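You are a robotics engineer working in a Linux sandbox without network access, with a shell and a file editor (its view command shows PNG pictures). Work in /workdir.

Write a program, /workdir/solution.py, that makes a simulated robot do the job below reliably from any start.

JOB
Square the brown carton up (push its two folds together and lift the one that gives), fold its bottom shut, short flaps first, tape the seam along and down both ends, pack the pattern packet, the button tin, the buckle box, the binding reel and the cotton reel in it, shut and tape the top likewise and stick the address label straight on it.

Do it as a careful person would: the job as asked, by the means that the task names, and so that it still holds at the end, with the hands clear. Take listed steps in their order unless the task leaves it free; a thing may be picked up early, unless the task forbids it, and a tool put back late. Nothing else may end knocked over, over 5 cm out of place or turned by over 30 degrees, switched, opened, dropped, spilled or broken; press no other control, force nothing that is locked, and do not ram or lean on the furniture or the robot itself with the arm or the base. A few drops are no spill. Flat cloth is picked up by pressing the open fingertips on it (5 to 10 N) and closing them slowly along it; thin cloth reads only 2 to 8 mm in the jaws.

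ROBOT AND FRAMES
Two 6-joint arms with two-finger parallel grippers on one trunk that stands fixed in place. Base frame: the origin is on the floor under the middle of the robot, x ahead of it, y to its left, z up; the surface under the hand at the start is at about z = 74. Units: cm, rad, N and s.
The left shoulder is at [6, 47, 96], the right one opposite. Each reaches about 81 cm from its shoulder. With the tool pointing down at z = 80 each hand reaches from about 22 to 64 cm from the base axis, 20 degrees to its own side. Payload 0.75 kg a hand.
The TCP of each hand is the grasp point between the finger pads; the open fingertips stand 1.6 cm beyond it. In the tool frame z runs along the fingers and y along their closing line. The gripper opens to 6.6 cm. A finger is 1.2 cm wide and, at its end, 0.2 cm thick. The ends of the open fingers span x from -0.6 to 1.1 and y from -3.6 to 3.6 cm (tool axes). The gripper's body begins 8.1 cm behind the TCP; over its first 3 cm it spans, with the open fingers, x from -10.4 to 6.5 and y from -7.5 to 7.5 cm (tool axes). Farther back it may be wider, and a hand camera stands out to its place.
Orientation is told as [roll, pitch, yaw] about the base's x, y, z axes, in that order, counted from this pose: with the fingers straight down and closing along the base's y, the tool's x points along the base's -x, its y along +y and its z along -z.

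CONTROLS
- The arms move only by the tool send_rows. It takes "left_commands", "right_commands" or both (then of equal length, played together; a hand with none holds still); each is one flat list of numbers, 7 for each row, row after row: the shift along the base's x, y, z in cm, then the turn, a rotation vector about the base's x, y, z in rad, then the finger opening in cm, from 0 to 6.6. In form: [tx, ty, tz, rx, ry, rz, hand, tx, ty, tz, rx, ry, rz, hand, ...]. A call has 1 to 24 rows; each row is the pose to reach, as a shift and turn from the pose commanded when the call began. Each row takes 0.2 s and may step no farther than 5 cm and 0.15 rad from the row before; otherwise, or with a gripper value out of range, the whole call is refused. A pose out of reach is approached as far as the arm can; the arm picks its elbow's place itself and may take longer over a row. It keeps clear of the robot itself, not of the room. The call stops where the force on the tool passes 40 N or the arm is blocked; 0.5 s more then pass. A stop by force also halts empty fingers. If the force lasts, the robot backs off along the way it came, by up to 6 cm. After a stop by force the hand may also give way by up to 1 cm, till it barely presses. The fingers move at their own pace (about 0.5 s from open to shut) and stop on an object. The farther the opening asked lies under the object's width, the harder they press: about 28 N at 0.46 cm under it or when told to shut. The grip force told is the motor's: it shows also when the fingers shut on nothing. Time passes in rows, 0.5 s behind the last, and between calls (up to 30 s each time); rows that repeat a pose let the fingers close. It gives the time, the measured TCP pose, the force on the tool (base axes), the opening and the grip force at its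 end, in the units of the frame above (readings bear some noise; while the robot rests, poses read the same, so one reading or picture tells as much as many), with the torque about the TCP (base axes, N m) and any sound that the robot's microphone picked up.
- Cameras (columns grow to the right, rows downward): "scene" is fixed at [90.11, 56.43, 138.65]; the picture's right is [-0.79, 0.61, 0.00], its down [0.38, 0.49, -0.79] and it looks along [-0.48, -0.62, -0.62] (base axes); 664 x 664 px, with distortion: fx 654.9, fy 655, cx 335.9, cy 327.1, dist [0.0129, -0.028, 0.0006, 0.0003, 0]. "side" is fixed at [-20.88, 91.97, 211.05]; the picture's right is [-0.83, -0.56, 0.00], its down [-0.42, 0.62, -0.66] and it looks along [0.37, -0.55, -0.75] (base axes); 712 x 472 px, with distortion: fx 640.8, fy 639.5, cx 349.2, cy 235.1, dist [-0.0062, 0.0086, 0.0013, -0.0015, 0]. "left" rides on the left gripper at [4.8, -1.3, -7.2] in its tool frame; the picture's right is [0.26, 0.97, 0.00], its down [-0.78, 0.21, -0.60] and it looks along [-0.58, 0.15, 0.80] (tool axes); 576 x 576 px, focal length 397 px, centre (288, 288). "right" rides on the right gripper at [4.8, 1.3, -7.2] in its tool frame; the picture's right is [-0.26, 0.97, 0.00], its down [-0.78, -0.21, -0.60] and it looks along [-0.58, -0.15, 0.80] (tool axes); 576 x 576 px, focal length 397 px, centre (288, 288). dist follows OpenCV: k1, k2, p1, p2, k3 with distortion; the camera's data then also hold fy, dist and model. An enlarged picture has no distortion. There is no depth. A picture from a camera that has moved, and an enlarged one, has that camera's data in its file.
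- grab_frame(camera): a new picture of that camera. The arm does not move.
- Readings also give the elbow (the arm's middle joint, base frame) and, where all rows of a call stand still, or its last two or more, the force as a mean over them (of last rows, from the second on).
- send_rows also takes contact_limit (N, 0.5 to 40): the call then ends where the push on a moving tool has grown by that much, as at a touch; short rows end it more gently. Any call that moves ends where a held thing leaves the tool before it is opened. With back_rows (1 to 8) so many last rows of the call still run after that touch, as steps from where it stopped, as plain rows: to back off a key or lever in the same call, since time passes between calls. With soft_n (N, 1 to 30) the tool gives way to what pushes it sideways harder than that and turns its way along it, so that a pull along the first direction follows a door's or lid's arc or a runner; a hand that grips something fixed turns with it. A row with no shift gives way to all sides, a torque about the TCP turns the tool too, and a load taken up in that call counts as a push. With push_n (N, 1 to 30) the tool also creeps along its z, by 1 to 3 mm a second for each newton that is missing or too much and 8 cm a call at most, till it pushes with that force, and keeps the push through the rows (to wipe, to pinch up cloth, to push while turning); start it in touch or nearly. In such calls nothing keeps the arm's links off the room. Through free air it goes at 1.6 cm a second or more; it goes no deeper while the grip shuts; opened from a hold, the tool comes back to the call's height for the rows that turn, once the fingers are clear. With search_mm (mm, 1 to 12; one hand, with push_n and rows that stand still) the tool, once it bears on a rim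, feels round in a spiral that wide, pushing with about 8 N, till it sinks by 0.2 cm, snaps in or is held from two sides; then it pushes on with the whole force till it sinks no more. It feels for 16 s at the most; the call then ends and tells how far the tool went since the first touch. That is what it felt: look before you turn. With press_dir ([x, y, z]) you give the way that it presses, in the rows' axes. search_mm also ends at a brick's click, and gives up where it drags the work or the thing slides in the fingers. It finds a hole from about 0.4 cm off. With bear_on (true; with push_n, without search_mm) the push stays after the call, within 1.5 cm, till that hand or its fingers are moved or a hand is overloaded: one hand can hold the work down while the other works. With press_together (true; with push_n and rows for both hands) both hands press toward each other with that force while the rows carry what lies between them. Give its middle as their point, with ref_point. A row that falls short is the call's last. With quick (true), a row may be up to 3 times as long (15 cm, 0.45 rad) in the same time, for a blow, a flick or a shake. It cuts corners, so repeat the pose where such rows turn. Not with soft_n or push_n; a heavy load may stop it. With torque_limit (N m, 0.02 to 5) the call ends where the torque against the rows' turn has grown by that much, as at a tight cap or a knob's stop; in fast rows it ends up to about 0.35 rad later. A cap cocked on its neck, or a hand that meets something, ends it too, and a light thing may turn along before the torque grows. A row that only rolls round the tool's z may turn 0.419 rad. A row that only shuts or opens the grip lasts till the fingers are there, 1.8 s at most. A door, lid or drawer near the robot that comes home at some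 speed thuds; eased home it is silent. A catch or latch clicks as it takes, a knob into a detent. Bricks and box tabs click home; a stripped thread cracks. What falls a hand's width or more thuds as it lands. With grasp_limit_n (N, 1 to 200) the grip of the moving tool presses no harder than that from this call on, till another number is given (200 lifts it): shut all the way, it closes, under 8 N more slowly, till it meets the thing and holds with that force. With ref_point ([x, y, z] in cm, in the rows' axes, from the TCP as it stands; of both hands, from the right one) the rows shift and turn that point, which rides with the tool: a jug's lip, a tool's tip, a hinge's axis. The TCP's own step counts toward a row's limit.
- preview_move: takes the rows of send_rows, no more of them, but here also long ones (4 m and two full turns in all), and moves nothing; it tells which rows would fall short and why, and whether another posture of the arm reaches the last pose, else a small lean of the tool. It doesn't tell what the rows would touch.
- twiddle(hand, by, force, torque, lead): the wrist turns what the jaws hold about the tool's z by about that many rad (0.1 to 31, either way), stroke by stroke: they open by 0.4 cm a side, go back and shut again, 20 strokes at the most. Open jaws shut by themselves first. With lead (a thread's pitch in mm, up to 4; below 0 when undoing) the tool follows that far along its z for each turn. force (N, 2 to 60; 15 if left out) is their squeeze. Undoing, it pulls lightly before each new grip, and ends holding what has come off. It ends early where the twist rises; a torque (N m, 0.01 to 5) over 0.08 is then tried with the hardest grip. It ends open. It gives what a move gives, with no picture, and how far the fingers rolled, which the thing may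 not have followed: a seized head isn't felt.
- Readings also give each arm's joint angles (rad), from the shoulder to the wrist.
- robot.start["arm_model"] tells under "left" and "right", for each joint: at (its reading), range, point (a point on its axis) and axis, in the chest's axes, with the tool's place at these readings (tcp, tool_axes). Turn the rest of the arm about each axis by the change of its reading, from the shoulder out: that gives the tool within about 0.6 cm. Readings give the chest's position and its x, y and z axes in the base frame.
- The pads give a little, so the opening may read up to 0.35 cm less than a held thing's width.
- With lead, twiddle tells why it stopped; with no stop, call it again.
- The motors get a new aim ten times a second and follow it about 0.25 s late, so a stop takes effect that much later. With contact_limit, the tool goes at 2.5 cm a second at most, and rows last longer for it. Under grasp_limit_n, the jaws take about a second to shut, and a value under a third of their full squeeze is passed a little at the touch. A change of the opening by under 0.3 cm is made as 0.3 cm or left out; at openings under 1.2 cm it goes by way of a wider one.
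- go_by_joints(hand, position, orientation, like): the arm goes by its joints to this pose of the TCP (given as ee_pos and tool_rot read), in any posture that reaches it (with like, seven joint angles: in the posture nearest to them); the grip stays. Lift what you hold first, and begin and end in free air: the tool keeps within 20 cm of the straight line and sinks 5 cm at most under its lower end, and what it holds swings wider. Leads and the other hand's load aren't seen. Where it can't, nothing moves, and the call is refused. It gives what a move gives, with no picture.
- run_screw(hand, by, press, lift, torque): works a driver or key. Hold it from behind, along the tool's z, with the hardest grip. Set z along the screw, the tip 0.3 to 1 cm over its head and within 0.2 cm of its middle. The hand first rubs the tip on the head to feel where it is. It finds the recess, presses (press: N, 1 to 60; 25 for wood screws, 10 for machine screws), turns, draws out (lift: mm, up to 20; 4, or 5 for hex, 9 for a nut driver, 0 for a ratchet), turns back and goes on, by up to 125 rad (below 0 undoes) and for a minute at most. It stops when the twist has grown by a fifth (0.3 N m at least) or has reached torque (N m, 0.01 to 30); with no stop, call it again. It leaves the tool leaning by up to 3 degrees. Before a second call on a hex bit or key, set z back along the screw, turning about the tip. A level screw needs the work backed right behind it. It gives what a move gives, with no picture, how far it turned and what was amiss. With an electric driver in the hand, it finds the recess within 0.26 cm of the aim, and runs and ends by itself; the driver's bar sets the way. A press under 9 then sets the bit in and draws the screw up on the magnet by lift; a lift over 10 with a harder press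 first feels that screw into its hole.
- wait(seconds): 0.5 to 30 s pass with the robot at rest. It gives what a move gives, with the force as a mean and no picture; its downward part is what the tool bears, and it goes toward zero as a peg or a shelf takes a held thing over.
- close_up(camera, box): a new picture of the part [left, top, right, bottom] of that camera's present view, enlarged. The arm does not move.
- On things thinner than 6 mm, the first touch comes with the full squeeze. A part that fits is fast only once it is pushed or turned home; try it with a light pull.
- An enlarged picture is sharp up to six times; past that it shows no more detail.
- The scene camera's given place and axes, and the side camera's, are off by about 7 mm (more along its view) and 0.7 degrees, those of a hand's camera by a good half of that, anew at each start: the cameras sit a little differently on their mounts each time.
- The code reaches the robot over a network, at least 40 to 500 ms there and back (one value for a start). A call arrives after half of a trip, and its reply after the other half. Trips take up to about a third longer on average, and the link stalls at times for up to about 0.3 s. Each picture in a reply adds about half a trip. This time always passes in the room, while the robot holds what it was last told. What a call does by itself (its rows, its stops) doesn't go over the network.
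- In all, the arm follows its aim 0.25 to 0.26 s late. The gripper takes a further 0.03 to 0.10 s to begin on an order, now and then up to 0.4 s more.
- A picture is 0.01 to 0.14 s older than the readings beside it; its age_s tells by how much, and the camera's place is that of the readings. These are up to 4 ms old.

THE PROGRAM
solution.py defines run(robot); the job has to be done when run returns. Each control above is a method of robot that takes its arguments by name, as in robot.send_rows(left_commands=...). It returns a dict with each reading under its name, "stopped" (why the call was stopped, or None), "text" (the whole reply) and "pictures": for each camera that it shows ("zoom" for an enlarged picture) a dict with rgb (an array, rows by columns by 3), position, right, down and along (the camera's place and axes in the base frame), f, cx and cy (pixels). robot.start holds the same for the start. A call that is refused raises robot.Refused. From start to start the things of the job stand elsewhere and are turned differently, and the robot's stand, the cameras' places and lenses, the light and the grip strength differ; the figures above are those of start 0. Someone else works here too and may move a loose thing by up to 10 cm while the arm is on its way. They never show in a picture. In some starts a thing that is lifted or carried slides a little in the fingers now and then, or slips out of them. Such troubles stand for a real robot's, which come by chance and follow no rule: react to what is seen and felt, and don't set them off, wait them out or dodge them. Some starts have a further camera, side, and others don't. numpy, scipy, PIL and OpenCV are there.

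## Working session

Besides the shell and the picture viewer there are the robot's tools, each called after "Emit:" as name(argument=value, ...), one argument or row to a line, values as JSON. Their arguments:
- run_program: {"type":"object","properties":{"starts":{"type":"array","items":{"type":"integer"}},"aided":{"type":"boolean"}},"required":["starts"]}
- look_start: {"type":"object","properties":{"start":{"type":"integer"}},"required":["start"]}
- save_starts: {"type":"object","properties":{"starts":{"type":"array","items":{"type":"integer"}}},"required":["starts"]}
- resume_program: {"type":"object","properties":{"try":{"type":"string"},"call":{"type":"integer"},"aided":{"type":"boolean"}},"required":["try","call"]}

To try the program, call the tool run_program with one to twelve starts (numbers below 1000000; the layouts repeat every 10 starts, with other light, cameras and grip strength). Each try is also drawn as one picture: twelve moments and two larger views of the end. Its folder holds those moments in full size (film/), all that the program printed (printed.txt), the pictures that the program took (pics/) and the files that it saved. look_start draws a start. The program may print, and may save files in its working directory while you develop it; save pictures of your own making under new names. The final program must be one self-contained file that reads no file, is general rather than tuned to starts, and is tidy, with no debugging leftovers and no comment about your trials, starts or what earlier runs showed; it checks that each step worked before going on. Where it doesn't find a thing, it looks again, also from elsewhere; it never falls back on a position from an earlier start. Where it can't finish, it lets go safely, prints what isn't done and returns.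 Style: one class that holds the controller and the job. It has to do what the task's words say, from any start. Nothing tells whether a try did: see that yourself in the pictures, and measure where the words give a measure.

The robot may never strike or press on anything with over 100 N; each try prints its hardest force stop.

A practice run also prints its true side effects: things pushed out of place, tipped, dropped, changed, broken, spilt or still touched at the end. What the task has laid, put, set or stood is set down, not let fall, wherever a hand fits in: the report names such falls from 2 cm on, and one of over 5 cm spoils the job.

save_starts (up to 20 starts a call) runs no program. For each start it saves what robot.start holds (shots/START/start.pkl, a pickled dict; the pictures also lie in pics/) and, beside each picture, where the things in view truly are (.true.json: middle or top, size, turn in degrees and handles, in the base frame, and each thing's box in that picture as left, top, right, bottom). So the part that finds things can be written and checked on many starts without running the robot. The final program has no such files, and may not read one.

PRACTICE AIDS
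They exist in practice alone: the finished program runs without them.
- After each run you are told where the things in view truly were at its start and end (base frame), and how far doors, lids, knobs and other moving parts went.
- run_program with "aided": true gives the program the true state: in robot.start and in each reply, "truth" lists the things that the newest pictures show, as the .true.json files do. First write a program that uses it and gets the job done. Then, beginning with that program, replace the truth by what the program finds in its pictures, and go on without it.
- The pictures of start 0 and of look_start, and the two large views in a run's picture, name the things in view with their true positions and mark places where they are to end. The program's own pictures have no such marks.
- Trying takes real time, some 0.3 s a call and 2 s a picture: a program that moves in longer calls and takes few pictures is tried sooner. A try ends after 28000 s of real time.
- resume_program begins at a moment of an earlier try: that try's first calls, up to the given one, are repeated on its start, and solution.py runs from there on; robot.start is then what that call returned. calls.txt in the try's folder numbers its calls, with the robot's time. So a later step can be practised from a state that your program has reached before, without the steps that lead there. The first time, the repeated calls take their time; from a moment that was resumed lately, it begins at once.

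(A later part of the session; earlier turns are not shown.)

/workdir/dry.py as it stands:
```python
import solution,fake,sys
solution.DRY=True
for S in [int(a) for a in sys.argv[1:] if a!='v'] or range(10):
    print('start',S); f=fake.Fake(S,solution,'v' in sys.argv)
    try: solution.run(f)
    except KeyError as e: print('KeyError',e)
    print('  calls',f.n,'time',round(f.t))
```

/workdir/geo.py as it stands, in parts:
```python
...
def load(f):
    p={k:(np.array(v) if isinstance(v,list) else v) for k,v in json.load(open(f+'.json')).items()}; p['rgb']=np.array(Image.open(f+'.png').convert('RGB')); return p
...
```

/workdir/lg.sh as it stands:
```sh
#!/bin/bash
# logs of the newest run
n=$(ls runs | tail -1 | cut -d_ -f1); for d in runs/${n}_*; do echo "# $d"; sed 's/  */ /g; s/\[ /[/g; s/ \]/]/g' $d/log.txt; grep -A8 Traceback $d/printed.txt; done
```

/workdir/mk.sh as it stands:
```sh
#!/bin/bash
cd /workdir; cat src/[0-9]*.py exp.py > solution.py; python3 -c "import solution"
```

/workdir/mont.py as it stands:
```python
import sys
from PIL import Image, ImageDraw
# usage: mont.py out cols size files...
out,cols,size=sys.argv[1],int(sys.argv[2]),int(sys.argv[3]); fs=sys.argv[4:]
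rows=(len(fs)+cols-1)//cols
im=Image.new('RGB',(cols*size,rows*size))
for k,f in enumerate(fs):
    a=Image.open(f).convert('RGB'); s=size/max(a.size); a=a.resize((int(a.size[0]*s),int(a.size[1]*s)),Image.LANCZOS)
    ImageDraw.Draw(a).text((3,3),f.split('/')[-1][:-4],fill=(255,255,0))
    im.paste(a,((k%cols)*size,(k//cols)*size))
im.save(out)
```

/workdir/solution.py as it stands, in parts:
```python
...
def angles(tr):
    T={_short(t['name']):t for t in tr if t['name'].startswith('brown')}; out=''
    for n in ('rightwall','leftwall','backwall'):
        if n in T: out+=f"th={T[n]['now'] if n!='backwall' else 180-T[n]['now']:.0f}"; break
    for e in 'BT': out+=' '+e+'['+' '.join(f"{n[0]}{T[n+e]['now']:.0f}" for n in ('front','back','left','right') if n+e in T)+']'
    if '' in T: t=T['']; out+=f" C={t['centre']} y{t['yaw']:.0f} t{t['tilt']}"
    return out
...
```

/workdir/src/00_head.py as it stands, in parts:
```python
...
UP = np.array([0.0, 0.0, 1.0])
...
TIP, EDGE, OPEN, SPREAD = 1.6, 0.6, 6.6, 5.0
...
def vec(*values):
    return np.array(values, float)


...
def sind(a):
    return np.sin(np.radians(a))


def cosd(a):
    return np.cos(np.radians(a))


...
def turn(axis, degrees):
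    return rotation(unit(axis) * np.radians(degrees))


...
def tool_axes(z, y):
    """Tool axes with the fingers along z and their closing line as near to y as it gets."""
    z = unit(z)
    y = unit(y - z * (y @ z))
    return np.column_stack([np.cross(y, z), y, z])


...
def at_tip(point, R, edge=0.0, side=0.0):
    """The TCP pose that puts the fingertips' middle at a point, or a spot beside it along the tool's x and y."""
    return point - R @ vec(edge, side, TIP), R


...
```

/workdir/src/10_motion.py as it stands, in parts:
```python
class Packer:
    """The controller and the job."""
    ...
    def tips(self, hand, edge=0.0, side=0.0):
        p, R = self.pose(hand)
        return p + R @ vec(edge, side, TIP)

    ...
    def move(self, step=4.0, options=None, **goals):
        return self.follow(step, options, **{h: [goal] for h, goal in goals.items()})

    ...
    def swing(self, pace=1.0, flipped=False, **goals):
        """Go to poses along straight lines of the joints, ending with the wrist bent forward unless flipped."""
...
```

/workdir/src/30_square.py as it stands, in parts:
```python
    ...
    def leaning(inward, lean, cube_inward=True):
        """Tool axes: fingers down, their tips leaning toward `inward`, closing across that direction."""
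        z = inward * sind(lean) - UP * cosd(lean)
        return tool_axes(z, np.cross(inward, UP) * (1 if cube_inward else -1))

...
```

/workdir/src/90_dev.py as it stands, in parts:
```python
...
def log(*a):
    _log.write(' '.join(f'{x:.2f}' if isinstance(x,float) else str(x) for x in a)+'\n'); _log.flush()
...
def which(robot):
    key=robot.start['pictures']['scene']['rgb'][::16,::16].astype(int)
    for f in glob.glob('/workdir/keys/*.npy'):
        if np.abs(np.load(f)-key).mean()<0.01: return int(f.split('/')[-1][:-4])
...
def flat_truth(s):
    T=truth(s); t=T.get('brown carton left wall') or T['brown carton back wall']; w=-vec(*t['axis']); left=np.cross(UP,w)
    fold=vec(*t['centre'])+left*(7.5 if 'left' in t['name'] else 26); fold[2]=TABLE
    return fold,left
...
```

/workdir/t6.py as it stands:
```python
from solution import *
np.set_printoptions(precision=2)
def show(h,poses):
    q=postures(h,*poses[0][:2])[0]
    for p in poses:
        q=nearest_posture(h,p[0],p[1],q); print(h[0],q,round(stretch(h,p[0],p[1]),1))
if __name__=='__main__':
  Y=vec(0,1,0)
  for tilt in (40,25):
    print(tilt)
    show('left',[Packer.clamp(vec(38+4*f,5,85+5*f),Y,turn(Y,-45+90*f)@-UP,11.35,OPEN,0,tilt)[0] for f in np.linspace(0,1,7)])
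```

Emit:
run_program(
  starts=[15,25,35],
  aided=true,
)

```text
start 15: the program ran to its end; ended at 87 s after 34 calls; force stops 0; side effects: goods board was pushed out of place; picture: runs/024_start15/film.png
truly, at the start (base frame, cm): brown carton middle [37.2, 15.5, 74.2], turned -90.0 degrees; pattern packet middle [43.7, 44.4, 75.9], turned 98.0 degrees; brown carton inside top [32.7, 15.5, 81.8], turned -90.0 degrees; button tin middle [53.2, 40.4, 76.1], turned 94.0 degrees; buckle box middle [52.6, 49.4, 76.0], turned 86.0 degrees; binding reel middle [61.7, 41.0, 76.0], turned 94.0 degrees; cotton reel middle [61.2, 50.0, 77.4], turned 94.0 degrees; address label middle [51.3, -39.7, 82.4], turned -91.0 degrees; brown carton back wall middle [37.1, 0.5, 75.1], turned to 178.0 degrees (shut 90.0, open 0.0); brown carton back bottom flap middle [28.2, 0.5, 75.1], turned to 0.0 degrees (shut 90.0, open 0.0); brown carton back top flap middle [46.0, 0.4, 75.1], turned to 0.0 degrees (shut 90.0, open 0.0); brown carton front bottom flap middle [28.3, 15.5, 74.2], turned to 0.0 degrees (shut 90.0, open 0.0); brown carton left wall middle [37.2, 19.0, 74.8], turned to 2.0 degrees (shut 90.0, open 0.0); brown carton front top flap middle [46.1, 15.4, 74.2], turned to 0.0 degrees (shut 90.0, open 0.0); brown carton left bottom flap middle [28.7, 19.0, 74.8], turned to 0.0 degrees (shut 90.0, open 0.0); brown carton left top flap middle [45.7, 18.9, 74.8], turned to 0.0 degrees (shut 90.0, open 0.0)
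truly, at the end (base frame, cm): brown carton middle [38.9, 28.5, 74.2], turned -81.0 degrees; pattern packet middle [44.9, 52.6, 75.9], turned 88.0 degrees; brown carton inside top [34.5, 27.8, 81.8], turned -81.0 degrees; button tin middle [53.6, 47.3, 76.1], turned 84.0 degrees; buckle box middle [54.5, 56.2, 76.0], turned 76.0 degrees; binding reel middle [62.1, 46.4, 76.0], turned 84.0 degrees; cotton reel middle [63.0, 55.3, 77.4], turned 84.0 degrees; address label middle [51.3, -39.7, 82.4], turned -91.0 degrees; brown carton back wall middle [40.8, 16.6, 83.4], turned to 143.8 degrees (shut 90.0, open 0.0); brown carton back bottom flap middle [32.0, 15.2, 83.4], turned to 0.1 degrees (shut 90.0, open 0.0); brown carton back top flap middle [49.6, 18.0, 83.4], turned to 0.1 degrees (shut 90.0, open 0.0); brown carton left wall middle [38.1, 33.5, 79.0], turned to 36.2 degrees (shut 90.0, open 0.0); brown carton right bottom flap middle [33.2, 10.3, 78.6], turned to -0.0 degrees (shut 90.0, open 0.0); brown carton right wall middle [41.6, 11.6, 78.7], turned to 36.2 degrees (shut 90.0, open 0.0); brown carton left bottom flap middle [29.7, 32.2, 79.0], turned to 0.0 degrees (shut 90.0, open 0.0); brown carton left top flap middle [46.5, 34.8, 78.9], turned to 1.1 degrees (shut 90.0, open 0.0)
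truly, parts that move: brown carton back wall turns from 90 (shut) to 0 (open) degrees: 178 at the start, 45 to 178 on the way, 143.8 at the end; brown carton back bottom flap turns from 90 (shut) to 0 (open) degrees: 0 at the start, 0 to 0.1 on the way, 0.1 at the end; brown carton back top flap turns from 90 (shut) to 0 (open) degrees: 0 at the start, 0 to 0.1 on the way, 0.1 at the end; brown carton front bottom flap turns from 90 (shut) to 0 (open) degrees: 0 at the start, 0 to 0.1 on the way, 0.1 at the end; brown carton left wall turns from 90 (shut) to 0 (open) degrees: 2 at the start, 2 to 135 on the way, 36.2 at the end; brown carton front top flap turns from 90 (shut) to 0 (open) degrees: 0 at the start, 0 to 0.7 on the way, 0 at the end; brown carton left bottom flap turns from 90 (shut) to 0 (open) degrees: 0 at the start, 0 to 0 on the way, 0 at the end; brown carton left top flap turns from 90 (shut) to 0 (open) degrees: 0 at the start, 0 to 1.1 on the way, 1.1 at the end

start 25: the program ran to its end; ended at 120 s after 35 calls; force stops 0; side effects: none; picture: runs/024_start25/film.png
truly, at the start (base frame, cm): brown carton middle [37.2, 15.5, 74.2], turned -90.0 degrees; pattern packet middle [43.7, 44.4, 75.9], turned 98.0 degrees; brown carton inside top [32.7, 15.5, 81.8], turned -90.0 degrees; button tin middle [53.1, 40.5, 76.1], turned 94.0 degrees; buckle box middle [52.6, 49.5, 76.0], turned 86.0 degrees; binding reel middle [61.7, 41.0, 76.0], turned 94.0 degrees; cotton reel middle [61.2, 50.0, 77.4], turned 94.0 degrees; address label middle [51.3, -39.7, 82.4], turned -91.0 degrees; brown carton back wall middle [37.1, 0.5, 75.1], turned to 178.0 degrees (shut 90.0, open 0.0); brown carton back bottom flap middle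 [28.2, 0.6, 75.1], turned to 0.0 degrees (shut 90.0, open 0.0); brown carton back top flap middle [46.0, 0.4, 75.1], turned to 0.0 degrees (shut 90.0, open 0.0); brown carton front bottom flap middle [28.3, 15.5, 74.2], turned to 0.0 degrees (shut 90.0, open 0.0); brown carton left wall middle [37.2, 19.0, 74.8], turned to 2.0 degrees (shut 90.0, open 0.0); brown carton front top flap middle [46.1, 15.4, 74.2], turned to 0.0 degrees (shut 90.0, open 0.0); brown carton left bottom flap middle [28.7, 19.1, 74.8], turned to 0.0 degrees (shut 90.0, open 0.0); brown carton left top flap middle [45.7, 18.9, 74.8], turned to 0.0 degrees (shut 90.0, open 0.0)
truly, at the end (base frame, cm): brown carton middle [41.8, 23.7, 74.6], turned -90.0 degrees; pattern packet middle [43.8, 45.4, 75.9], turned 96.0 degrees; brown carton inside top [37.4, 23.4, 82.3], turned -90.0 degrees; button tin middle [53.2, 41.3, 76.1], turned 92.0 degrees; buckle box middle [52.8, 50.3, 76.0], turned 84.0 degrees; binding reel middle [61.7, 41.7, 76.0], turned 92.0 degrees; cotton reel middle [61.4, 50.7, 77.4], turned 92.0 degrees; address label middle [51.3, -39.7, 82.4], turned -91.0 degrees; brown carton left wall middle [41.8, 28.2, 79.0], turned to 30.3 degrees (shut 90.0, open 0.0); brown carton back wall middle [41.9, 10.5, 82.0], turned to 149.7 degrees (shut 90.0, open 0.0); brown carton right wall middle [41.9, 6.0, 77.7], turned to 30.3 degrees (shut 90.0, open 0.0); brown carton right bottom flap middle [33.4, 6.0, 77.7], turned to -0.0 degrees (shut 90.0, open 0.0); brown carton back bottom flap middle [33.0, 10.5, 82.0], turned to 0.1 degrees (shut 90.0, open 0.0); brown carton left bottom flap middle [33.3, 28.2, 79.0], turned to 0.0 degrees (shut 90.0, open 0.0); brown carton left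 top flap middle [50.3, 28.2, 78.9], turned to 0.7 degrees (shut 90.0, open 0.0); brown carton front bottom flap middle [33.0, 23.7, 74.6], turned to 0.1 degrees (shut 90.0, open 0.0)
truly, parts that move: brown carton back wall turns from 90 (shut) to 0 (open) degrees: 178 at the start, 45 to 178 on the way, 149.7 at the end; brown carton back bottom flap turns from 90 (shut) to 0 (open) degrees: 0 at the start, 0 to 0.1 on the way, 0.1 at the end; brown carton back top flap turns from 90 (shut) to 0 (open) degrees: 0 at the start, 0 to 0.1 on the way, 0.1 at the end; brown carton front bottom flap turns from 90 (shut) to 0 (open) degrees: 0 at the start, 0 to 0.2 on the way, 0.1 at the end; brown carton left wall turns from 90 (shut) to 0 (open) degrees: 2 at the start, 2 to 135 on the way, 30.3 at the end; brown carton front top flap turns from 90 (shut) to 0 (open) degrees: 0 at the start, 0 to 0.7 on the way, 0.6 at the end; brown carton left bottom flap turns from 90 (shut) to 0 (open) degrees: 0 at the start, 0 to 0 on the way, 0 at the end; brown carton left top flap turns from 90 (shut) to 0 (open) degrees: 0 at the start, 0 to 1.3 on the way, 0.7 at the end

start 35: the program ran to its end; ended at 85 s after 35 calls; force stops 0; side effects: none; picture: runs/024_start35/film.png
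truly, at the start (base frame, cm): brown carton middle [37.2, 15.5, 74.2], turned -90.0 degrees; pattern packet middle [43.7, 44.4, 75.9], turned 98.0 degrees; brown carton inside top [32.7, 15.5, 81.8], turned -90.0 degrees; button tin middle [53.2, 40.4, 76.1], turned 94.0 degrees; buckle box middle [52.6, 49.4, 76.0], turned 86.0 degrees; binding reel middle [61.7, 41.0, 76.0], turned 94.0 degrees; cotton reel middle [61.2, 50.0, 77.4], turned 94.0 degrees; address label middle [51.3, -39.7, 82.4], turned -91.0 degrees; brown carton back bottom flap middle [28.2, 0.5, 75.1], turned to 0.0 degrees (shut 90.0, open 0.0); brown carton back wall middle [37.1, 0.5, 75.1], turned to 178.0 degrees (shut 90.0, open 0.0); brown carton back top flap middle [46.0, 0.4, 75.1], turned to 0.0 degrees (shut 90.0, open 0.0); brown carton front bottom flap middle [28.3, 15.5, 74.2], turned to 0.0 degrees (shut 90.0, open 0.0); brown carton left bottom flap middle [28.7, 19.0, 74.8], turned to 0.0 degrees (shut 90.0, open 0.0); brown carton left wall middle [37.2, 19.0, 74.8], turned to 2.0 degrees (shut 90.0, open 0.0); brown carton front top flap middle [46.1, 15.4, 74.2], turned to 0.0 degrees (shut 90.0, open 0.0); brown carton left top flap middle [45.7, 18.9, 74.8], turned to 0.0 degrees (shut 90.0, open 0.0)
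truly, at the end (base frame, cm): brown carton middle [38.2, 15.5, 74.2], turned -88.0 degrees; pattern packet middle [43.7, 44.4, 75.9], turned 98.0 degrees; brown carton inside top [33.7, 15.3, 81.8], turned -88.0 degrees; button tin middle [53.2, 40.4, 76.1], turned 94.0 degrees; buckle box middle [52.6, 49.4, 76.0], turned 86.0 degrees; binding reel middle [61.7, 41.0, 76.0], turned 94.0 degrees; cotton reel middle [61.2, 50.0, 77.4], turned 94.0 degrees; address label middle [51.3, -39.7, 82.4], turned -91.0 degrees; brown carton left wall middle [37.9, 21.3, 79.8], turned to 44.8 degrees (shut 90.0, open 0.0); brown carton back wall middle [38.6, 4.8, 85.1], turned to 135.2 degrees (shut 90.0, open 0.0); brown carton right wall middle [38.9, -1.0, 79.5], turned to 44.8 degrees (shut 90.0, open 0.0); brown carton back bottom flap middle [29.7, 4.5, 85.1], turned to 0.1 degrees (shut 90.0, open 0.0); brown carton left top flap middle [46.4, 21.6, 79.8], turned to 0.0 degrees (shut 90.0, open 0.0); brown carton left bottom flap middle [29.4, 20.9, 79.8], turned to 0.0 degrees (shut 90.0, open 0.0); brown carton back top flap middle [47.5, 5.2, 85.1], turned to 0.6 degrees (shut 90.0, open 0.0); brown carton right top flap middle [47.4, -0.6, 79.5], turned to 0.0 degrees (shut 90.0, open 0.0)
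truly, parts that move: brown carton back bottom flap turns from 90 (shut) to 0 (open) degrees: 0 at the start, 0 to 0.1 on the way, 0.1 at the end; brown carton back wall turns from 90 (shut) to 0 (open) degrees: 178 at the start, 45 to 178 on the way, 135.2 at the end; brown carton back top flap turns from 90 (shut) to 0 (open) degrees: 0 at the start, 0 to 0.6 on the way, 0.6 at the end; brown carton front bottom flap turns from 90 (shut) to 0 (open) degrees: 0 at the start, 0 to 0.2 on the way, 0.1 at the end; brown carton left bottom flap turns from 90 (shut) to 0 (open) degrees: 0 at the start, 0 to 0 on the way, 0 at the end; brown carton left wall turns from 90 (shut) to 0 (open) degrees: 2 at the start, 2 to 135 on the way, 44.8 at the end; brown carton front top flap turns from 90 (shut) to 0 (open) degrees: 0 at the start, 0 to 0.7 on the way, 0.6 at the end; brown carton left top flap turns from 90 (shut) to 0 (open) degrees: 0 at the start, 0 to 0 on the way, 0 at the end
```

```bash
cd /workdir && ./lg.sh | cut -c1-220 | grep -v "^seek\|^lifted\|^over"
```

```text
# runs/024_start15
start 15
free t60 l[36.9 25.5 82.7] e[-0.3 -0.1 -0.4] F[5 -2 -5] r[37.1 -17.3 92.8] e[-0.1 0.1 0.3] F[6 4 -1] th=73 B[f0 l0] T[b0 l0 r0] C=[37.4, 7.2, 74.2] y-91 t0 
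clamped t68 l[36.6 16.9 84.9] e[-0.7 -1.1 0.] F[-2 5 3] r[36. -7. 84.9] e[-1. 1.1 0.] F[-2 -5 1] th=55 B[f0 b0 l0] T[f1 l0 r0] C=[38.6, 6.6, 77.8] y-81 t20 
rolled t71 l[43.1 13.2 89.5] e[-2.2 -1.8 -0.7] F[-7 1 3] r[43.3 -10.1 89.2] e[-2. 0.9 -0.9] F[-9 -5 1] th=46 B[b0 l0] T[f1 b0 l0 r0] C=[38.2, 10.6, 74.2] y-86 t0 
set t73 l[43.1 13.2 86.2] e[-2.2 -1.8 -0.5] F[-6 2 4] r[43.5 -10. 86.3] e[-1.8 1. -0.4] F[1 1 2] th=29 B[f0 l0] T[f1 b0 l0 r0] C=[37.9, 13.0, 74.2] y-83 t0 
stood t75 l[44.5 19.1 86.2] e[-0.8 0.1 -1.7] F[9 -3 -5] r[44.9 -15.9 86.] e[-0.4 -0.9 -1.9] F[10 4 -4] th=29 B[f0 l0] T[f1 b0 l0] C=[39.3, 18.6, 74.2] y-79 t0 
[40.7 12.1 78.1] [-0.2 1. 0.] [1. 0.2 -0.] 28.90
 !! : [[1.0, 0.0, 0.0], [0.0, 1.0, 0.0], [0.0, 0.0, 1.0]]
 !! : [[1.0, 0.0, 0.0], [0.0, 1.0, 0.0], [0.0, 0.0, 1.0]]
90 t81 l[34.9 20.2 84.8] e[0. 0.4 -0.1] F[6 -2 -4] r[42.8 3. 81.8] e[-3.7 -1.4 -3.] F[-10 -13 2] th=24 B[f0 b0 l0] T[f-0 b0 r0] C=[38.4, 27.9, 74.3] y-76 t0 
150 t83 l[36.6 21.7 81.1] e[0.2 0.6 0.7] F[-5 1 3] r[41. 1.3 76.6] e[-3.9 -1.8 -3.8] F[8 9 -4] th=17 B[f0 b0 l0] T[f-0 b0 r0] C=[39.5, 28.6, 74.2] y-82 t0 
free t87 l[39.6 24.3 93.] e[-0.4 0.2 0.2] F[-3 1 -1] r[37.8 -0.8 89.6] e[-3.6 -0.7 -3.2] F[7 8 -2] th=36 B[f0 b0 l0] T[f0 b0 l1] C=[38.9, 28.5, 74.2] y-81 t0 
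# runs/024_start25
start 25
free t85 l[37. 25.7 82.6] e[-0.1 -0.1 -0.5] F[5 -2 -5] r[36.9 -17.1 92.8] e[-0.2 0.1 0.3] F[5 5 -1] th=72 B[f0 b0 l0 r-0] T[b0 l0] C=[37.8, 7.4, 74.2] y-92 t0 
clamped t95 l[37. 17. 85.1] e[-0.8 -1.1 0.2] F[-3 3 4] r[36.3 -6.9 85.] e[-0.9 0.9 0.1] F[-3 -5 1] th=56 B[f0 b0 l0 r-0] T[f1 l0] C=[38.9, 6.7, 77.7] y-81 t19 
rolled t99 l[43.1 12.9 89.9] e[-2.2 -2. -0.2] F[-8 2 4] r[43.3 -10.3 89.2] e[-2. 0.7 -1.] F[-9 -4 2] th=48 B[b0 l0 r-0] T[f1 b0 l0] C=[38.4, 10.0, 74.2] y-87 t0 
set t101 l[43.1 13. 86.6] e[-2.2 -2. -0.1] F[-8 1 5] r[43.4 -10.2 86.2] e[-1.9 0.8 -0.6] F[-2 -1 3] th=31 B[f0 l0 r-0] T[f1 b0 l0] C=[38.1, 12.7, 74.2] y-85 t0 
stood t103 l[44.6 18.8 86.5] e[-0.7 -0.2 -1.4] F[9 -3 -5] r[44.9 -16.1 86.] e[-0.4 -1.1 -1.9] F[10 4 -4] th=30 B[f0 l0] T[f1 b0 l0] C=[39.6, 18.3, 74.2] y-80 t0 
[40.6 11.8 78.4] [-0.2 1. -0.] [1. 0.2 -0.] 30.40
 !! : [[1.0, 0.0, 0.0], [0.0, 1.0, 0.0], [0.0, 0.0, 1.0]]
 !! : [[1.0, 0.0, 0.0], [0.0, 1.0, 0.0], [0.0, 0.0, 1.0]]
90 t111 l[35.4 19.8 84.5] e[0.2 0.2 -0.6] F[7 -3 -3] r[42. 2.7 82.1] e[-4. -1.2 -3.] F[-9 -11 2] th=24 B[f0 b0 l0 r-0] T[b0 l1] C=[41.0, 23.4, 74.4] y-86 t1 
150 t114 l[37. 21.3 80.9] e[0.3 0.3 0.2] F[-7 2 2] r[40.5 1. 77.2] e[-3.9 -1.6 -3.5] F[8 8 -1] th=11 B[f0 b0 l0 r-0] T[b0 l1] C=[42.3, 22.8, 76.1] y-93 t10 
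free t119 l[40.1 23.9 92.9] e[-0.3 0. -0.2] F[-6 1 0] r[37.5 -1.2 89.9] e[-3.2 -0.8 -3.2] F[7 9 -2] th=30 B[f0 b0 l0 r-0] T[b0 l1] C=[41.8, 23.7, 74.6] y-90 t2 
# runs/024_start35
start 35
free t54 l[36.8 25.9 82.6] e[-0.4 0. -0.5] F[5 -2 -5] r[36.7 -17.1 92.5] e[-0.4 -0. 0.] F[6 4 0] th=70 B[f0 l0] T[f1 l0 r0] C=[37.5, 8.1, 74.2] y-91 t0 
clamped t63 l[36.5 17.4 85.] e[-1. -1.2 0.2] F[-3 4 4] r[36. -6.4 84.8] e[-0.8 1.1 0.] F[-3 -5 1] th=55 B[f0 b0 l0] T[f1 l0 r0] C=[38.9, 7.3, 77.8] y-80 t19 
rolled t66 l[42.9 13.3 89.6] e[-2.4 -1.7 -0.5] F[-9 3 2] r[43.5 -10.2 89.3] e[-1.8 0.8 -0.9] F[-8 -5 4] th=52 B[b0 l0] T[f1 b0 l0 r0] C=[39.1, 8.2, 74.2] y-88 t0 
set t68 l[43. 13.2 86.3] e[-2.3 -1.8 -0.4] F[-7 4 3] r[43.5 -10.2 86.1] e[-1.8 0.8 -0.7] F[-3 -2 3] th=35 B[b0 l0] T[f1 b0 l0 r0] C=[38.4, 10.7, 74.2] y-87 t0 
stood t70 l[44.6 19.1 86.3] e[-0.7 0.1 -1.6] F[10 -3 -5] r[44.9 -15.8 85.8] e[-0.4 -0.8 -2.1] F[10 4 -4] th=55 B[l0] T[f1 b1 l0 r0] C=[38.4, 10.7, 74.2] y-86 t0 
[38.8 6.3 80.6] [-0.1 1. -0.] [1. 0.1 -0.] 54.90
90 t78 l[35.4 13.4 88.] e[-0.2 0.2 0.7] F[0 0 2] r[40.4 -1.5 86.3] e[-1.6 -0.9 -1.1] F[-5 -8 3] th=42 B[f0 b0 l0] T[b1 l0 r0] C=[38.2, 13.8, 74.2] y-85 t0 
150 t80 l[36.6 15.3 83.6] e[0. 0.3 0.7] F[0 -1 2] r[39.3 -3.1 81.8] e[-1.6 -0.8 -1.] F[3 2 2] th=24 B[f0 b0 l0] T[b1 l0 r0] C=[38.4, 15.3, 75.2] y-90 t5 
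free t84 l[38.4 19.1 94.8] e[-0.7 0. -0.5] F[0 -1 -3] r[36.8 -6.2 94.3] e[-1.7 0.2 -1.] F[5 8 -1] th=45 B[b0 l0] T[f1 b1 l0 r0] C=[38.2, 15.5, 74.2] y-88 t0 
```

```bash
cd /workdir; python3 - <<'E'
import pickle,numpy as np,re
import solution as S
for d in ['023_start15','023_start25','023_start35','024_start15','024_start25','024_start35']:
  R=pickle.load(open(f'runs/{d}/rec.pkl','rb'))
  print(d,' | '.join(f"{r['time']:.0f}:"+re.sub(r' B.*y',' y',S.angles(r['truth'])) for r,rows,pl,kw in R[8:17]))
E
grep -h "^over" runs/024*/log.txt | cut -c1-230; grep -v "truly" runs/024_start15/printed.txt | head -5; python3 mont.py v/m.png 3 420 runs/024_start15/film/0[2-7]*.png
```

```text
023_start15 16:th=86 y-91 t27 | 20:th=135 y-92 t57 | 34:th=80 y-91 t0 | 35:th=80 y-91 t0 | 37:th=80 y-91 t0 | 38:th=80 y-91 t0 | 41:th=80 y-91 t0 | 42:th=80 y-91 t0 | 43:th=80 y-91 t0
023_start25 18:th=36 y-91 t1 | 21:th=86 y-91 t27 | 24:th=135 y-93 t56 | 28:th=135 y-91 t56 | 31:th=135 y-91 t56 | 35:th=135 y-91 t56 | 39:th=79 y-90 t0 | 41:th=79 y-90 t0 | 43:th=79 y-90 t0
023_start35 16:th=34 y-92 t1 | 19:th=85 y-92 t28 | 22:th=135 y-93 t57 | 26:th=74 y-91 t0 | 27:th=74 y-91 t0 | 30:th=74 y-91 t0 | 31:th=74 y-91 t0 | 34:th=74 y-91 t0 | 35:th=74 y-91 t0
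024_start15 16:th=86 y-91 t27 | 20:th=135 y-94 t56 | 56:th=73 y-91 t0 | 57:th=73 y-91 t0 | 60:th=73 y-91 t0 | 61:th=73 y-91 t0 | 64:th=73 y-91 t0 | 65:th=73 y-91 t0 | 66:th=73 y-91 t0
024_start25 18:th=36 y-91 t1 | 21:th=86 y-92 t28 | 25:th=135 y-94 t57 | 81:th=73 y-92 t0 | 82:th=72 y-92 t0 | 85:th=72 y-92 t0 | 87:th=72 y-92 t0 | 90:th=72 y-92 t0 | 92:th=72 y-92 t0
024_start35 16:th=34 y-91 t1 | 19:th=85 y-91 t28 | 22:th=135 y-92 t58 | 50:th=70 y-91 t0 | 51:th=70 y-91 t0 | 54:th=70 y-91 t0 | 55:th=70 y-91 t0 | 59:th=70 y-91 t0 | 60:th=70 y-91 t0
over t53 l[37.3  9.8 93.9] e[ 0.3  1.  -0.7] F[-3  8  2] r[37.6 -9.2 89.2] e[ 0.3 -0.9  0.5] F[ 0 -9  0] th=135 B[b0 l0] T[b0 l0 r0] C=[37.6, 1.9, 83.4] y-93 t57 
over t77 l[37.3  9.9 93.9] e[ 0.3  0.8 -0.8] F[-2  9  3] r[37.6 -9.1 89.2] e[ 0.4 -1.   0.4] F[-1 -8  1] th=135 B[b0 l0 r-0] T[b0 l0] C=[37.8, 2.0, 83.3] y-92 t57 
over t46 l[37. 10. 94.] e[ 0.   0.8 -0.6] F[-3 10  4] r[37.4 -9.  89.1] e[ 0.2 -1.   0.4] F[ -2 -10   1] th=135 B[b0 l0] T[b0 l0 r0] C=[37.6, 2.2, 83.4] y-91 t58 
```

View /workdir/v/m.png

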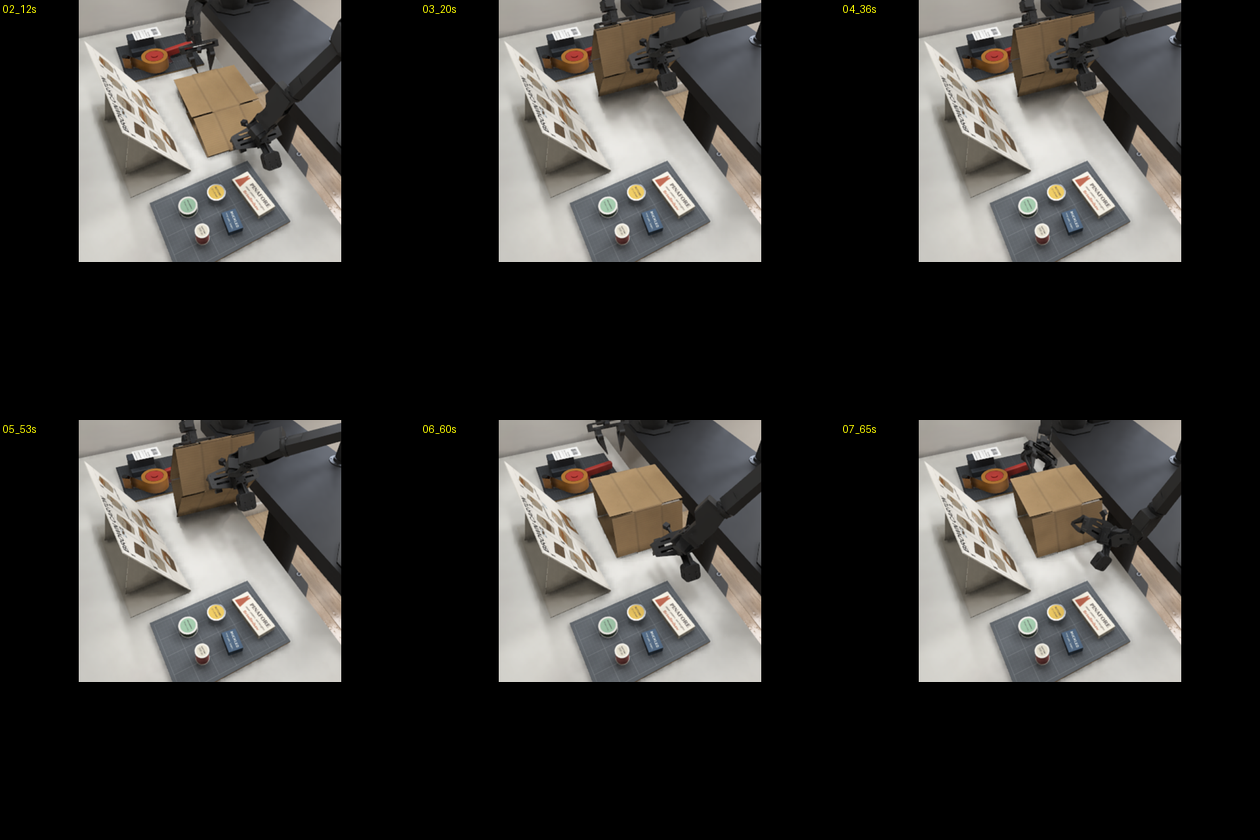

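```bash
cd /workdir
cat > exp.py <<'E'
def run(robot):
    S=which(robot); log('start',S); s=Packer(robot)
    fold,left=flat_truth(s); fwd=np.cross(left,UP)
    Rl=s.leaning(-left,10); a=fold-left*6+UP*0.8
    def cfg(ly,lx):
        R=s.leaning(left,ly); return turn(R[:,0],lx)@R
    C=[(0,0,OPEN),(15,0,OPEN),(35,0,OPEN),(55,0,OPEN),(-15,0,OPEN),(15,0,0),(10,25,OPEN),(10,45,0)]
    b=fold-left*29+UP*1.1
    s.swing(left=(*at_tip(a+UP*4,Rl),OPEN),right=(*at_tip(b+UP*4,cfg(0,0)),OPEN))
    s.move(1.0,left=(*at_tip(a,Rl),OPEN,-UP*22))
    for ly,lx,gap in C:
        R=cfg(ly,lx); side=gap/2*np.sign(lx)*(1 if R[2,1]*lx<0 else -1); edge=-EDGE*np.sign(ly)
        P=lambda dy,dz,f=0:(*at_tip(b+left*dy+UP*dz,R,edge,side),gap,-UP*f)
        s.move(right=P(-2,3)); out=f'{ly} {lx} {gap}: '
        for dz,f in ((2.5,0),(0,14)):
            s.move(1.0,right=P(-2,dz,f))
            for dy in (3,-3):
                s.move(1.0,right=P(dy,dz,f)); F=vec(*s.reply['right_wrist_force']); out+=f" Fy{F@left:.1f} Fz{F[2]:.1f} y{(s.tips('right',edge,side)-b)@left:.1f} |"
        s.move(right=P(-2,3))
        log(out,angles(s.reply['truth']).split('C=')[-1])
E
./mk.sh; python3 dry.py 15 | cut -c1-150 | head
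```

```text
start 15
  call 1 run:426  r: w59.7 room0.33 q4 1.20 jump0.12 q=[0.96, 0.84, 1.11, -0.0, 1.2, 2.54]
  call 19 run:431  r: w46.8 room0.58 q4 0.52 jump0.31 q=[0.78, 0.61, 1.74, 0.94, 0.52, 1.6]
  call 27 run:431  r: w42.1 room0.56 q4 0.53 jump0.34 q=[0.69, 0.66, 1.89, 1.76, 0.69, 0.72]
  call 35 run:431  r: w56.8 room0.25 q4 0.52 jump0.39 q=[0.99, 0.97, 0.91, -0.14, 1.49, 2.6]
  call 37 run:435  r: w60.5 room0.01 q4 1.51 jump0.18 q=[1.04, 1.21, 0.3, -0.13, 1.79, 2.6]
  call 38 run:435  r: w59.9 room0.10 q4 1.44 jump0.19 q=[0.98, 0.94, 0.98, -0.14, 1.44, 2.6]
  call 40 run:435  r: w60.5 room0.00 q4 1.44 jump0.14 q=[1.04, 1.22, 0.3, -0.13, 1.75, 2.61]
  call 41 run:435  r: w60.1 room0.07 q4 1.39 jump0.16 q=[0.98, 1.03, 1.0, -0.14, 1.39, 2.61]
  call 59 run:431  r: w60.5 room0.01 q4 1.61 jump0.57 q=[0.72, 1.21, 0.3, 0.65, 1.96, 2.33]
```

Emit:
run_program(
  starts=[15],
  aided=true,
)

```text
start 15: the program ran to its end; ended at 106 s after 66 calls; force stops 4, the hardest at 51 N; side effects: none; picture: runs/025_start15/film.png
truly, at the start (base frame, cm): brown carton middle [37.2, 15.5, 74.2], turned -90.0 degrees; pattern packet middle [43.7, 44.4, 75.9], turned 98.0 degrees; brown carton inside top [32.7, 15.5, 81.8], turned -90.0 degrees; button tin middle [53.2, 40.4, 76.1], turned 94.0 degrees; buckle box middle [52.6, 49.4, 76.0], turned 86.0 degrees; binding reel middle [61.7, 41.0, 76.0], turned 94.0 degrees; cotton reel middle [61.2, 50.0, 77.4], turned 94.0 degrees; address label middle [51.3, -39.7, 82.4], turned -91.0 degrees; brown carton back wall middle [37.1, 0.5, 75.1], turned to 178.0 degrees (shut 90.0, open 0.0); brown carton back bottom flap middle [28.2, 0.5, 75.1], turned to 0.0 degrees (shut 90.0, open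 0.0); brown carton back top flap middle [46.0, 0.4, 75.1], turned to 0.0 degrees (shut 90.0, open 0.0); brown carton front bottom flap middle [28.3, 15.5, 74.2], turned to 0.0 degrees (shut 90.0, open 0.0); brown carton left wall middle [37.2, 19.0, 74.8], turned to 2.0 degrees (shut 90.0, open 0.0); brown carton front top flap middle [46.1, 15.4, 74.2], turned to 0.0 degrees (shut 90.0, open 0.0); brown carton left bottom flap middle [28.7, 19.0, 74.8], turned to 0.0 degrees (shut 90.0, open 0.0); brown carton left top flap middle [45.7, 18.9, 74.8], turned to 0.0 degrees (shut 90.0, open 0.0)
truly, at the end (base frame, cm): brown carton middle [40.2, 21.8, 74.2], turned -99.0 degrees; pattern packet middle [43.8, 45.6, 75.9], turned 95.0 degrees; brown carton inside top [35.8, 22.5, 81.9], turned -99.0 degrees; button tin middle [53.1, 41.3, 76.1], turned 91.0 degrees; buckle box middle [52.9, 50.3, 76.0], turned 83.0 degrees; binding reel middle [61.6, 41.5, 76.0], turned 91.0 degrees; cotton reel middle [61.5, 50.5, 77.4], turned 91.0 degrees; address label middle [51.3, -39.7, 82.4], turned -91.0 degrees; brown carton front bottom flap middle [31.4, 23.2, 74.2], turned to -0.0 degrees (shut 90.0, open 0.0); brown carton left wall middle [40.8, 25.3, 74.8], turned to 2.0 degrees (shut 90.0, open 0.0); brown carton left bottom flap middle [32.4, 26.6, 74.8], turned to 0.1 degrees (shut 90.0, open 0.0); brown carton front top flap middle [49.0, 20.4, 74.2], turned to 0.0 degrees (shut 90.0, open 0.0); brown carton left top flap middle [49.1, 23.9, 74.8], turned to 0.1 degrees (shut 90.0, open 0.0); brown carton back wall middle [37.8, 7.0, 75.1], turned to 178.0 degrees (shut 90.0, open 0.0); brown carton back bottom flap middle [29.1, 8.4, 75.1], turned to 0.0 degrees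 (shut 90.0, open 0.0); brown carton back top flap middle [46.6, 5.6, 75.1], turned to 0.0 degrees (shut 90.0, open 0.0)
truly, parts that move: brown carton back wall turns from 90 (shut) to 0 (open) degrees: 178 at the start, 178 to 178 on the way, 178 at the end; brown carton back bottom flap turns from 90 (shut) to 0 (open) degrees: 0 at the start, 0 to 0 on the way, 0 at the end; brown carton back top flap turns from 90 (shut) to 0 (open) degrees: 0 at the start, 0 to 0 on the way, 0 at the end; brown carton front bottom flap turns from 90 (shut) to 0 (open) degrees: 0 at the start, 0 to 0.1 on the way, -0 at the end; brown carton left wall turns from 90 (shut) to 0 (open) degrees: 2 at the start, 2 to 2 on the way, 2 at the end; brown carton front top flap turns from 90 (shut) to 0 (open) degrees: 0 at the start, 0 to 0.2 on the way, 0 at the end; brown carton left bottom flap turns from 90 (shut) to 0 (open) degrees: 0 at the start, 0 to 0.1 on the way, 0.1 at the end; brown carton left top flap turns from 90 (shut) to 0 (open) degrees: 0 at the start, 0 to 0.1 on the way, 0.1 at the end
```

```bash
cd /workdir && ./lg.sh | cut -c1-220
```

```text
# runs/025_start15
start 15
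 !! stops so far: 1, the hardest at 51 N | stopped in row 8 (left hand): the force on the tool passed its limit at 51 N (the readings are from after the stop); the commanded pose is now the measured one
 !! stops so far: 2, the hardest at 51 N | stopped in row 6 (right hand): the force on the tool passed its limit at 40 N (the readings are from after the stop); the commanded pose is now the measured one
0 0 6.6: Fy-12.2 Fz2.2 y2.3 | Fy9.8 Fz-3.1 y-3.4 | Fy-22.8 Fz29.2 y0.6 | Fy12.5 Fz14.1 y-2.0 | [37.1, 15.1, 74.2] y-92 t0
15 0 6.6: Fy-9.5 Fz2.4 y2.7 | Fy8.3 Fz-3.4 y-2.9 | Fy-19.5 Fz26.6 y0.7 | Fy11.4 Fz12.2 y-2.1 | [37.5, 16.4, 74.2] y-94 t0
35 0 6.6: Fy-6.8 Fz2.1 y2.7 | Fy7.1 Fz-4.6 y-2.8 | Fy-17.6 Fz24.6 y0.8 | Fy10.2 Fz10.7 y-2.2 | [37.6, 17.3, 74.2] y-95 t0
 !! stops so far: 3, the hardest at 51 N | stopped in row 6 (right hand): the force on the tool passed its limit at 51 N (the readings are from after the stop); the commanded pose is now the measured one
 !! stops so far: 4, the hardest at 51 N | stopped in row 5 (right hand): the force on the tool passed its limit at 41 N (the readings are from after the stop); the commanded pose is now the measured one
55 0 6.6: Fy-6.2 Fz3.7 y2.8 | Fy4.7 Fz-6.2 y-2.7 | Fy-1.1 Fz5.8 y-2.0 | Fy6.8 Fz37.4 y-2.1 | [37.6, 17.3, 74.2] y-95 t0
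-15 0 6.6: Fy-13.8 Fz1.3 y3.0 | Fy12.0 Fz-4.5 y-3.5 | Fy-11.3 Fz1.2 y3.7 | Fy15.7 Fz15.5 y-1.7 | [37.7, 17.4, 74.2] y-94 t0
15 0 0: Fy-8.7 Fz1.5 y2.3 | Fy7.9 Fz-3.1 y-3.3 | Fy-16.2 Fz26.0 y0.7 | Fy11.6 Fz11.5 y-2.4 | [39.2, 19.5, 74.2] y-97 t0
10 25 6.6: Fy-11.1 Fz1.3 y2.4 | Fy9.5 Fz-3.7 y-3.3 | Fy-18.6 Fz25.3 y0.5 | Fy11.0 Fz11.3 y-2.8 | [40.2, 21.8, 74.2] y-99 t0
10 45 0: Fy7.5 Fz-2.3 y1.3 | Fy7.5 Fz-0.7 y-1.7 | Fy-8.0 Fz1.1 y1.5 | Fy-4.2 Fz0.4 y-1.4 | [40.2, 21.8, 74.2] y-99 t0
```

```bash
cd /workdir
cat > t7.py <<'E'
from t6 import *
def pinch(hinge,along,normal,slant,flip):
    side=np.cross(normal,along)
    z=-(along*cosd(slant)+side*sind(slant))
    return hinge+along*5.6,tool_axes(z,normal*flip)
for c0 in (vec(34,0,81.6),vec(45,-10,81.6)):
 for flip in (1,-1):
  for sl,b0 in ((30,30),):
    P=[]
    for f in np.linspace(0,1,6):
        R=turn(vec(0,1,0),90*f); c=c0+(vec(42,0,86.6)-c0)*f; c[2]=74+7.7*cosd(90*f)+12.6*sind(90*f)
        t,n=R[:,0],R[:,2]; B=turn(vec(0,1,0),b0*(1-f))
        P.append(pinch(c+n*7.7-t*5.1,B@-t,B@n,-sl,flip))
    print(c0,flip,sl,b0,P[0][1][:,2]); show('left',P)
E
python3 t7.py
```

```text
[34.   0.  81.6] 1 30 30 [ 0.75 -0.5  -0.43]
l [ 1.49  0.35  2.01 -1.7   0.79  0.96] 37.5
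l [ 1.3   0.21  1.87 -1.2   0.55  0.41] 40.7
l [ 1.12  0.22  1.64 -0.46  0.56 -0.33] 45.6
l [ 0.95  0.35  1.35  0.01  0.78 -0.74] 50.8
l [ 0.81  0.57  1.    0.25  1.06 -0.88] 55.7
l [ 0.7   0.95  0.42  0.4   1.43 -0.86] 60.2
[34.   0.  81.6] -1 30 30 [ 0.75 -0.5  -0.43]
l [ 1.49  0.35  2.01 -1.7   0.79 -2.18] 37.5
l [ 1.3   0.21  1.87 -1.2   0.55 -2.73] 40.7
l [ 1.12  0.22  1.64 -0.46  0.56  2.81] 45.6
l [0.95 0.35 1.35 0.01 0.78 2.4 ] 50.8
l [0.81 0.57 1.   0.25 1.06 2.26] 55.7
l [0.7  0.95 0.42 0.4  1.43 2.28] 60.2
[ 45.  -10.   81.6] 1 30 30 [ 0.75 -0.5  -0.43]
l [ 1.28  0.66  1.44 -1.53  0.61  0.57] 49.3
l [ 1.17  0.53  1.36 -0.88  0.54 -0.02] 50.6
l [ 1.05  0.51  1.19 -0.31  0.69 -0.54] 53.3
l [ 0.92  0.58  0.97  0.03  0.93 -0.77] 56.1
l [ 0.8   0.72  0.73  0.24  1.18 -0.86] 58.5
l [ 0.7   0.95  0.42  0.4   1.43 -0.86] 60.2
[ 45.  -10.   81.6] -1 30 30 [ 0.75 -0.5  -0.43]
l [ 1.28  0.66  1.44 -1.53  0.61 -2.57] 49.3
l [ 1.17  0.53  1.36 -0.88  0.54  3.12] 50.6
l [ 1.05  0.51  1.19 -0.31  0.69  2.61] 53.3
l [0.92 0.58 0.97 0.03 0.93 2.37] 56.1
l [0.8  0.72 0.73 0.24 1.18 2.28] 58.5
l [0.7  0.95 0.42 0.4  1.43 2.28] 60.2
```

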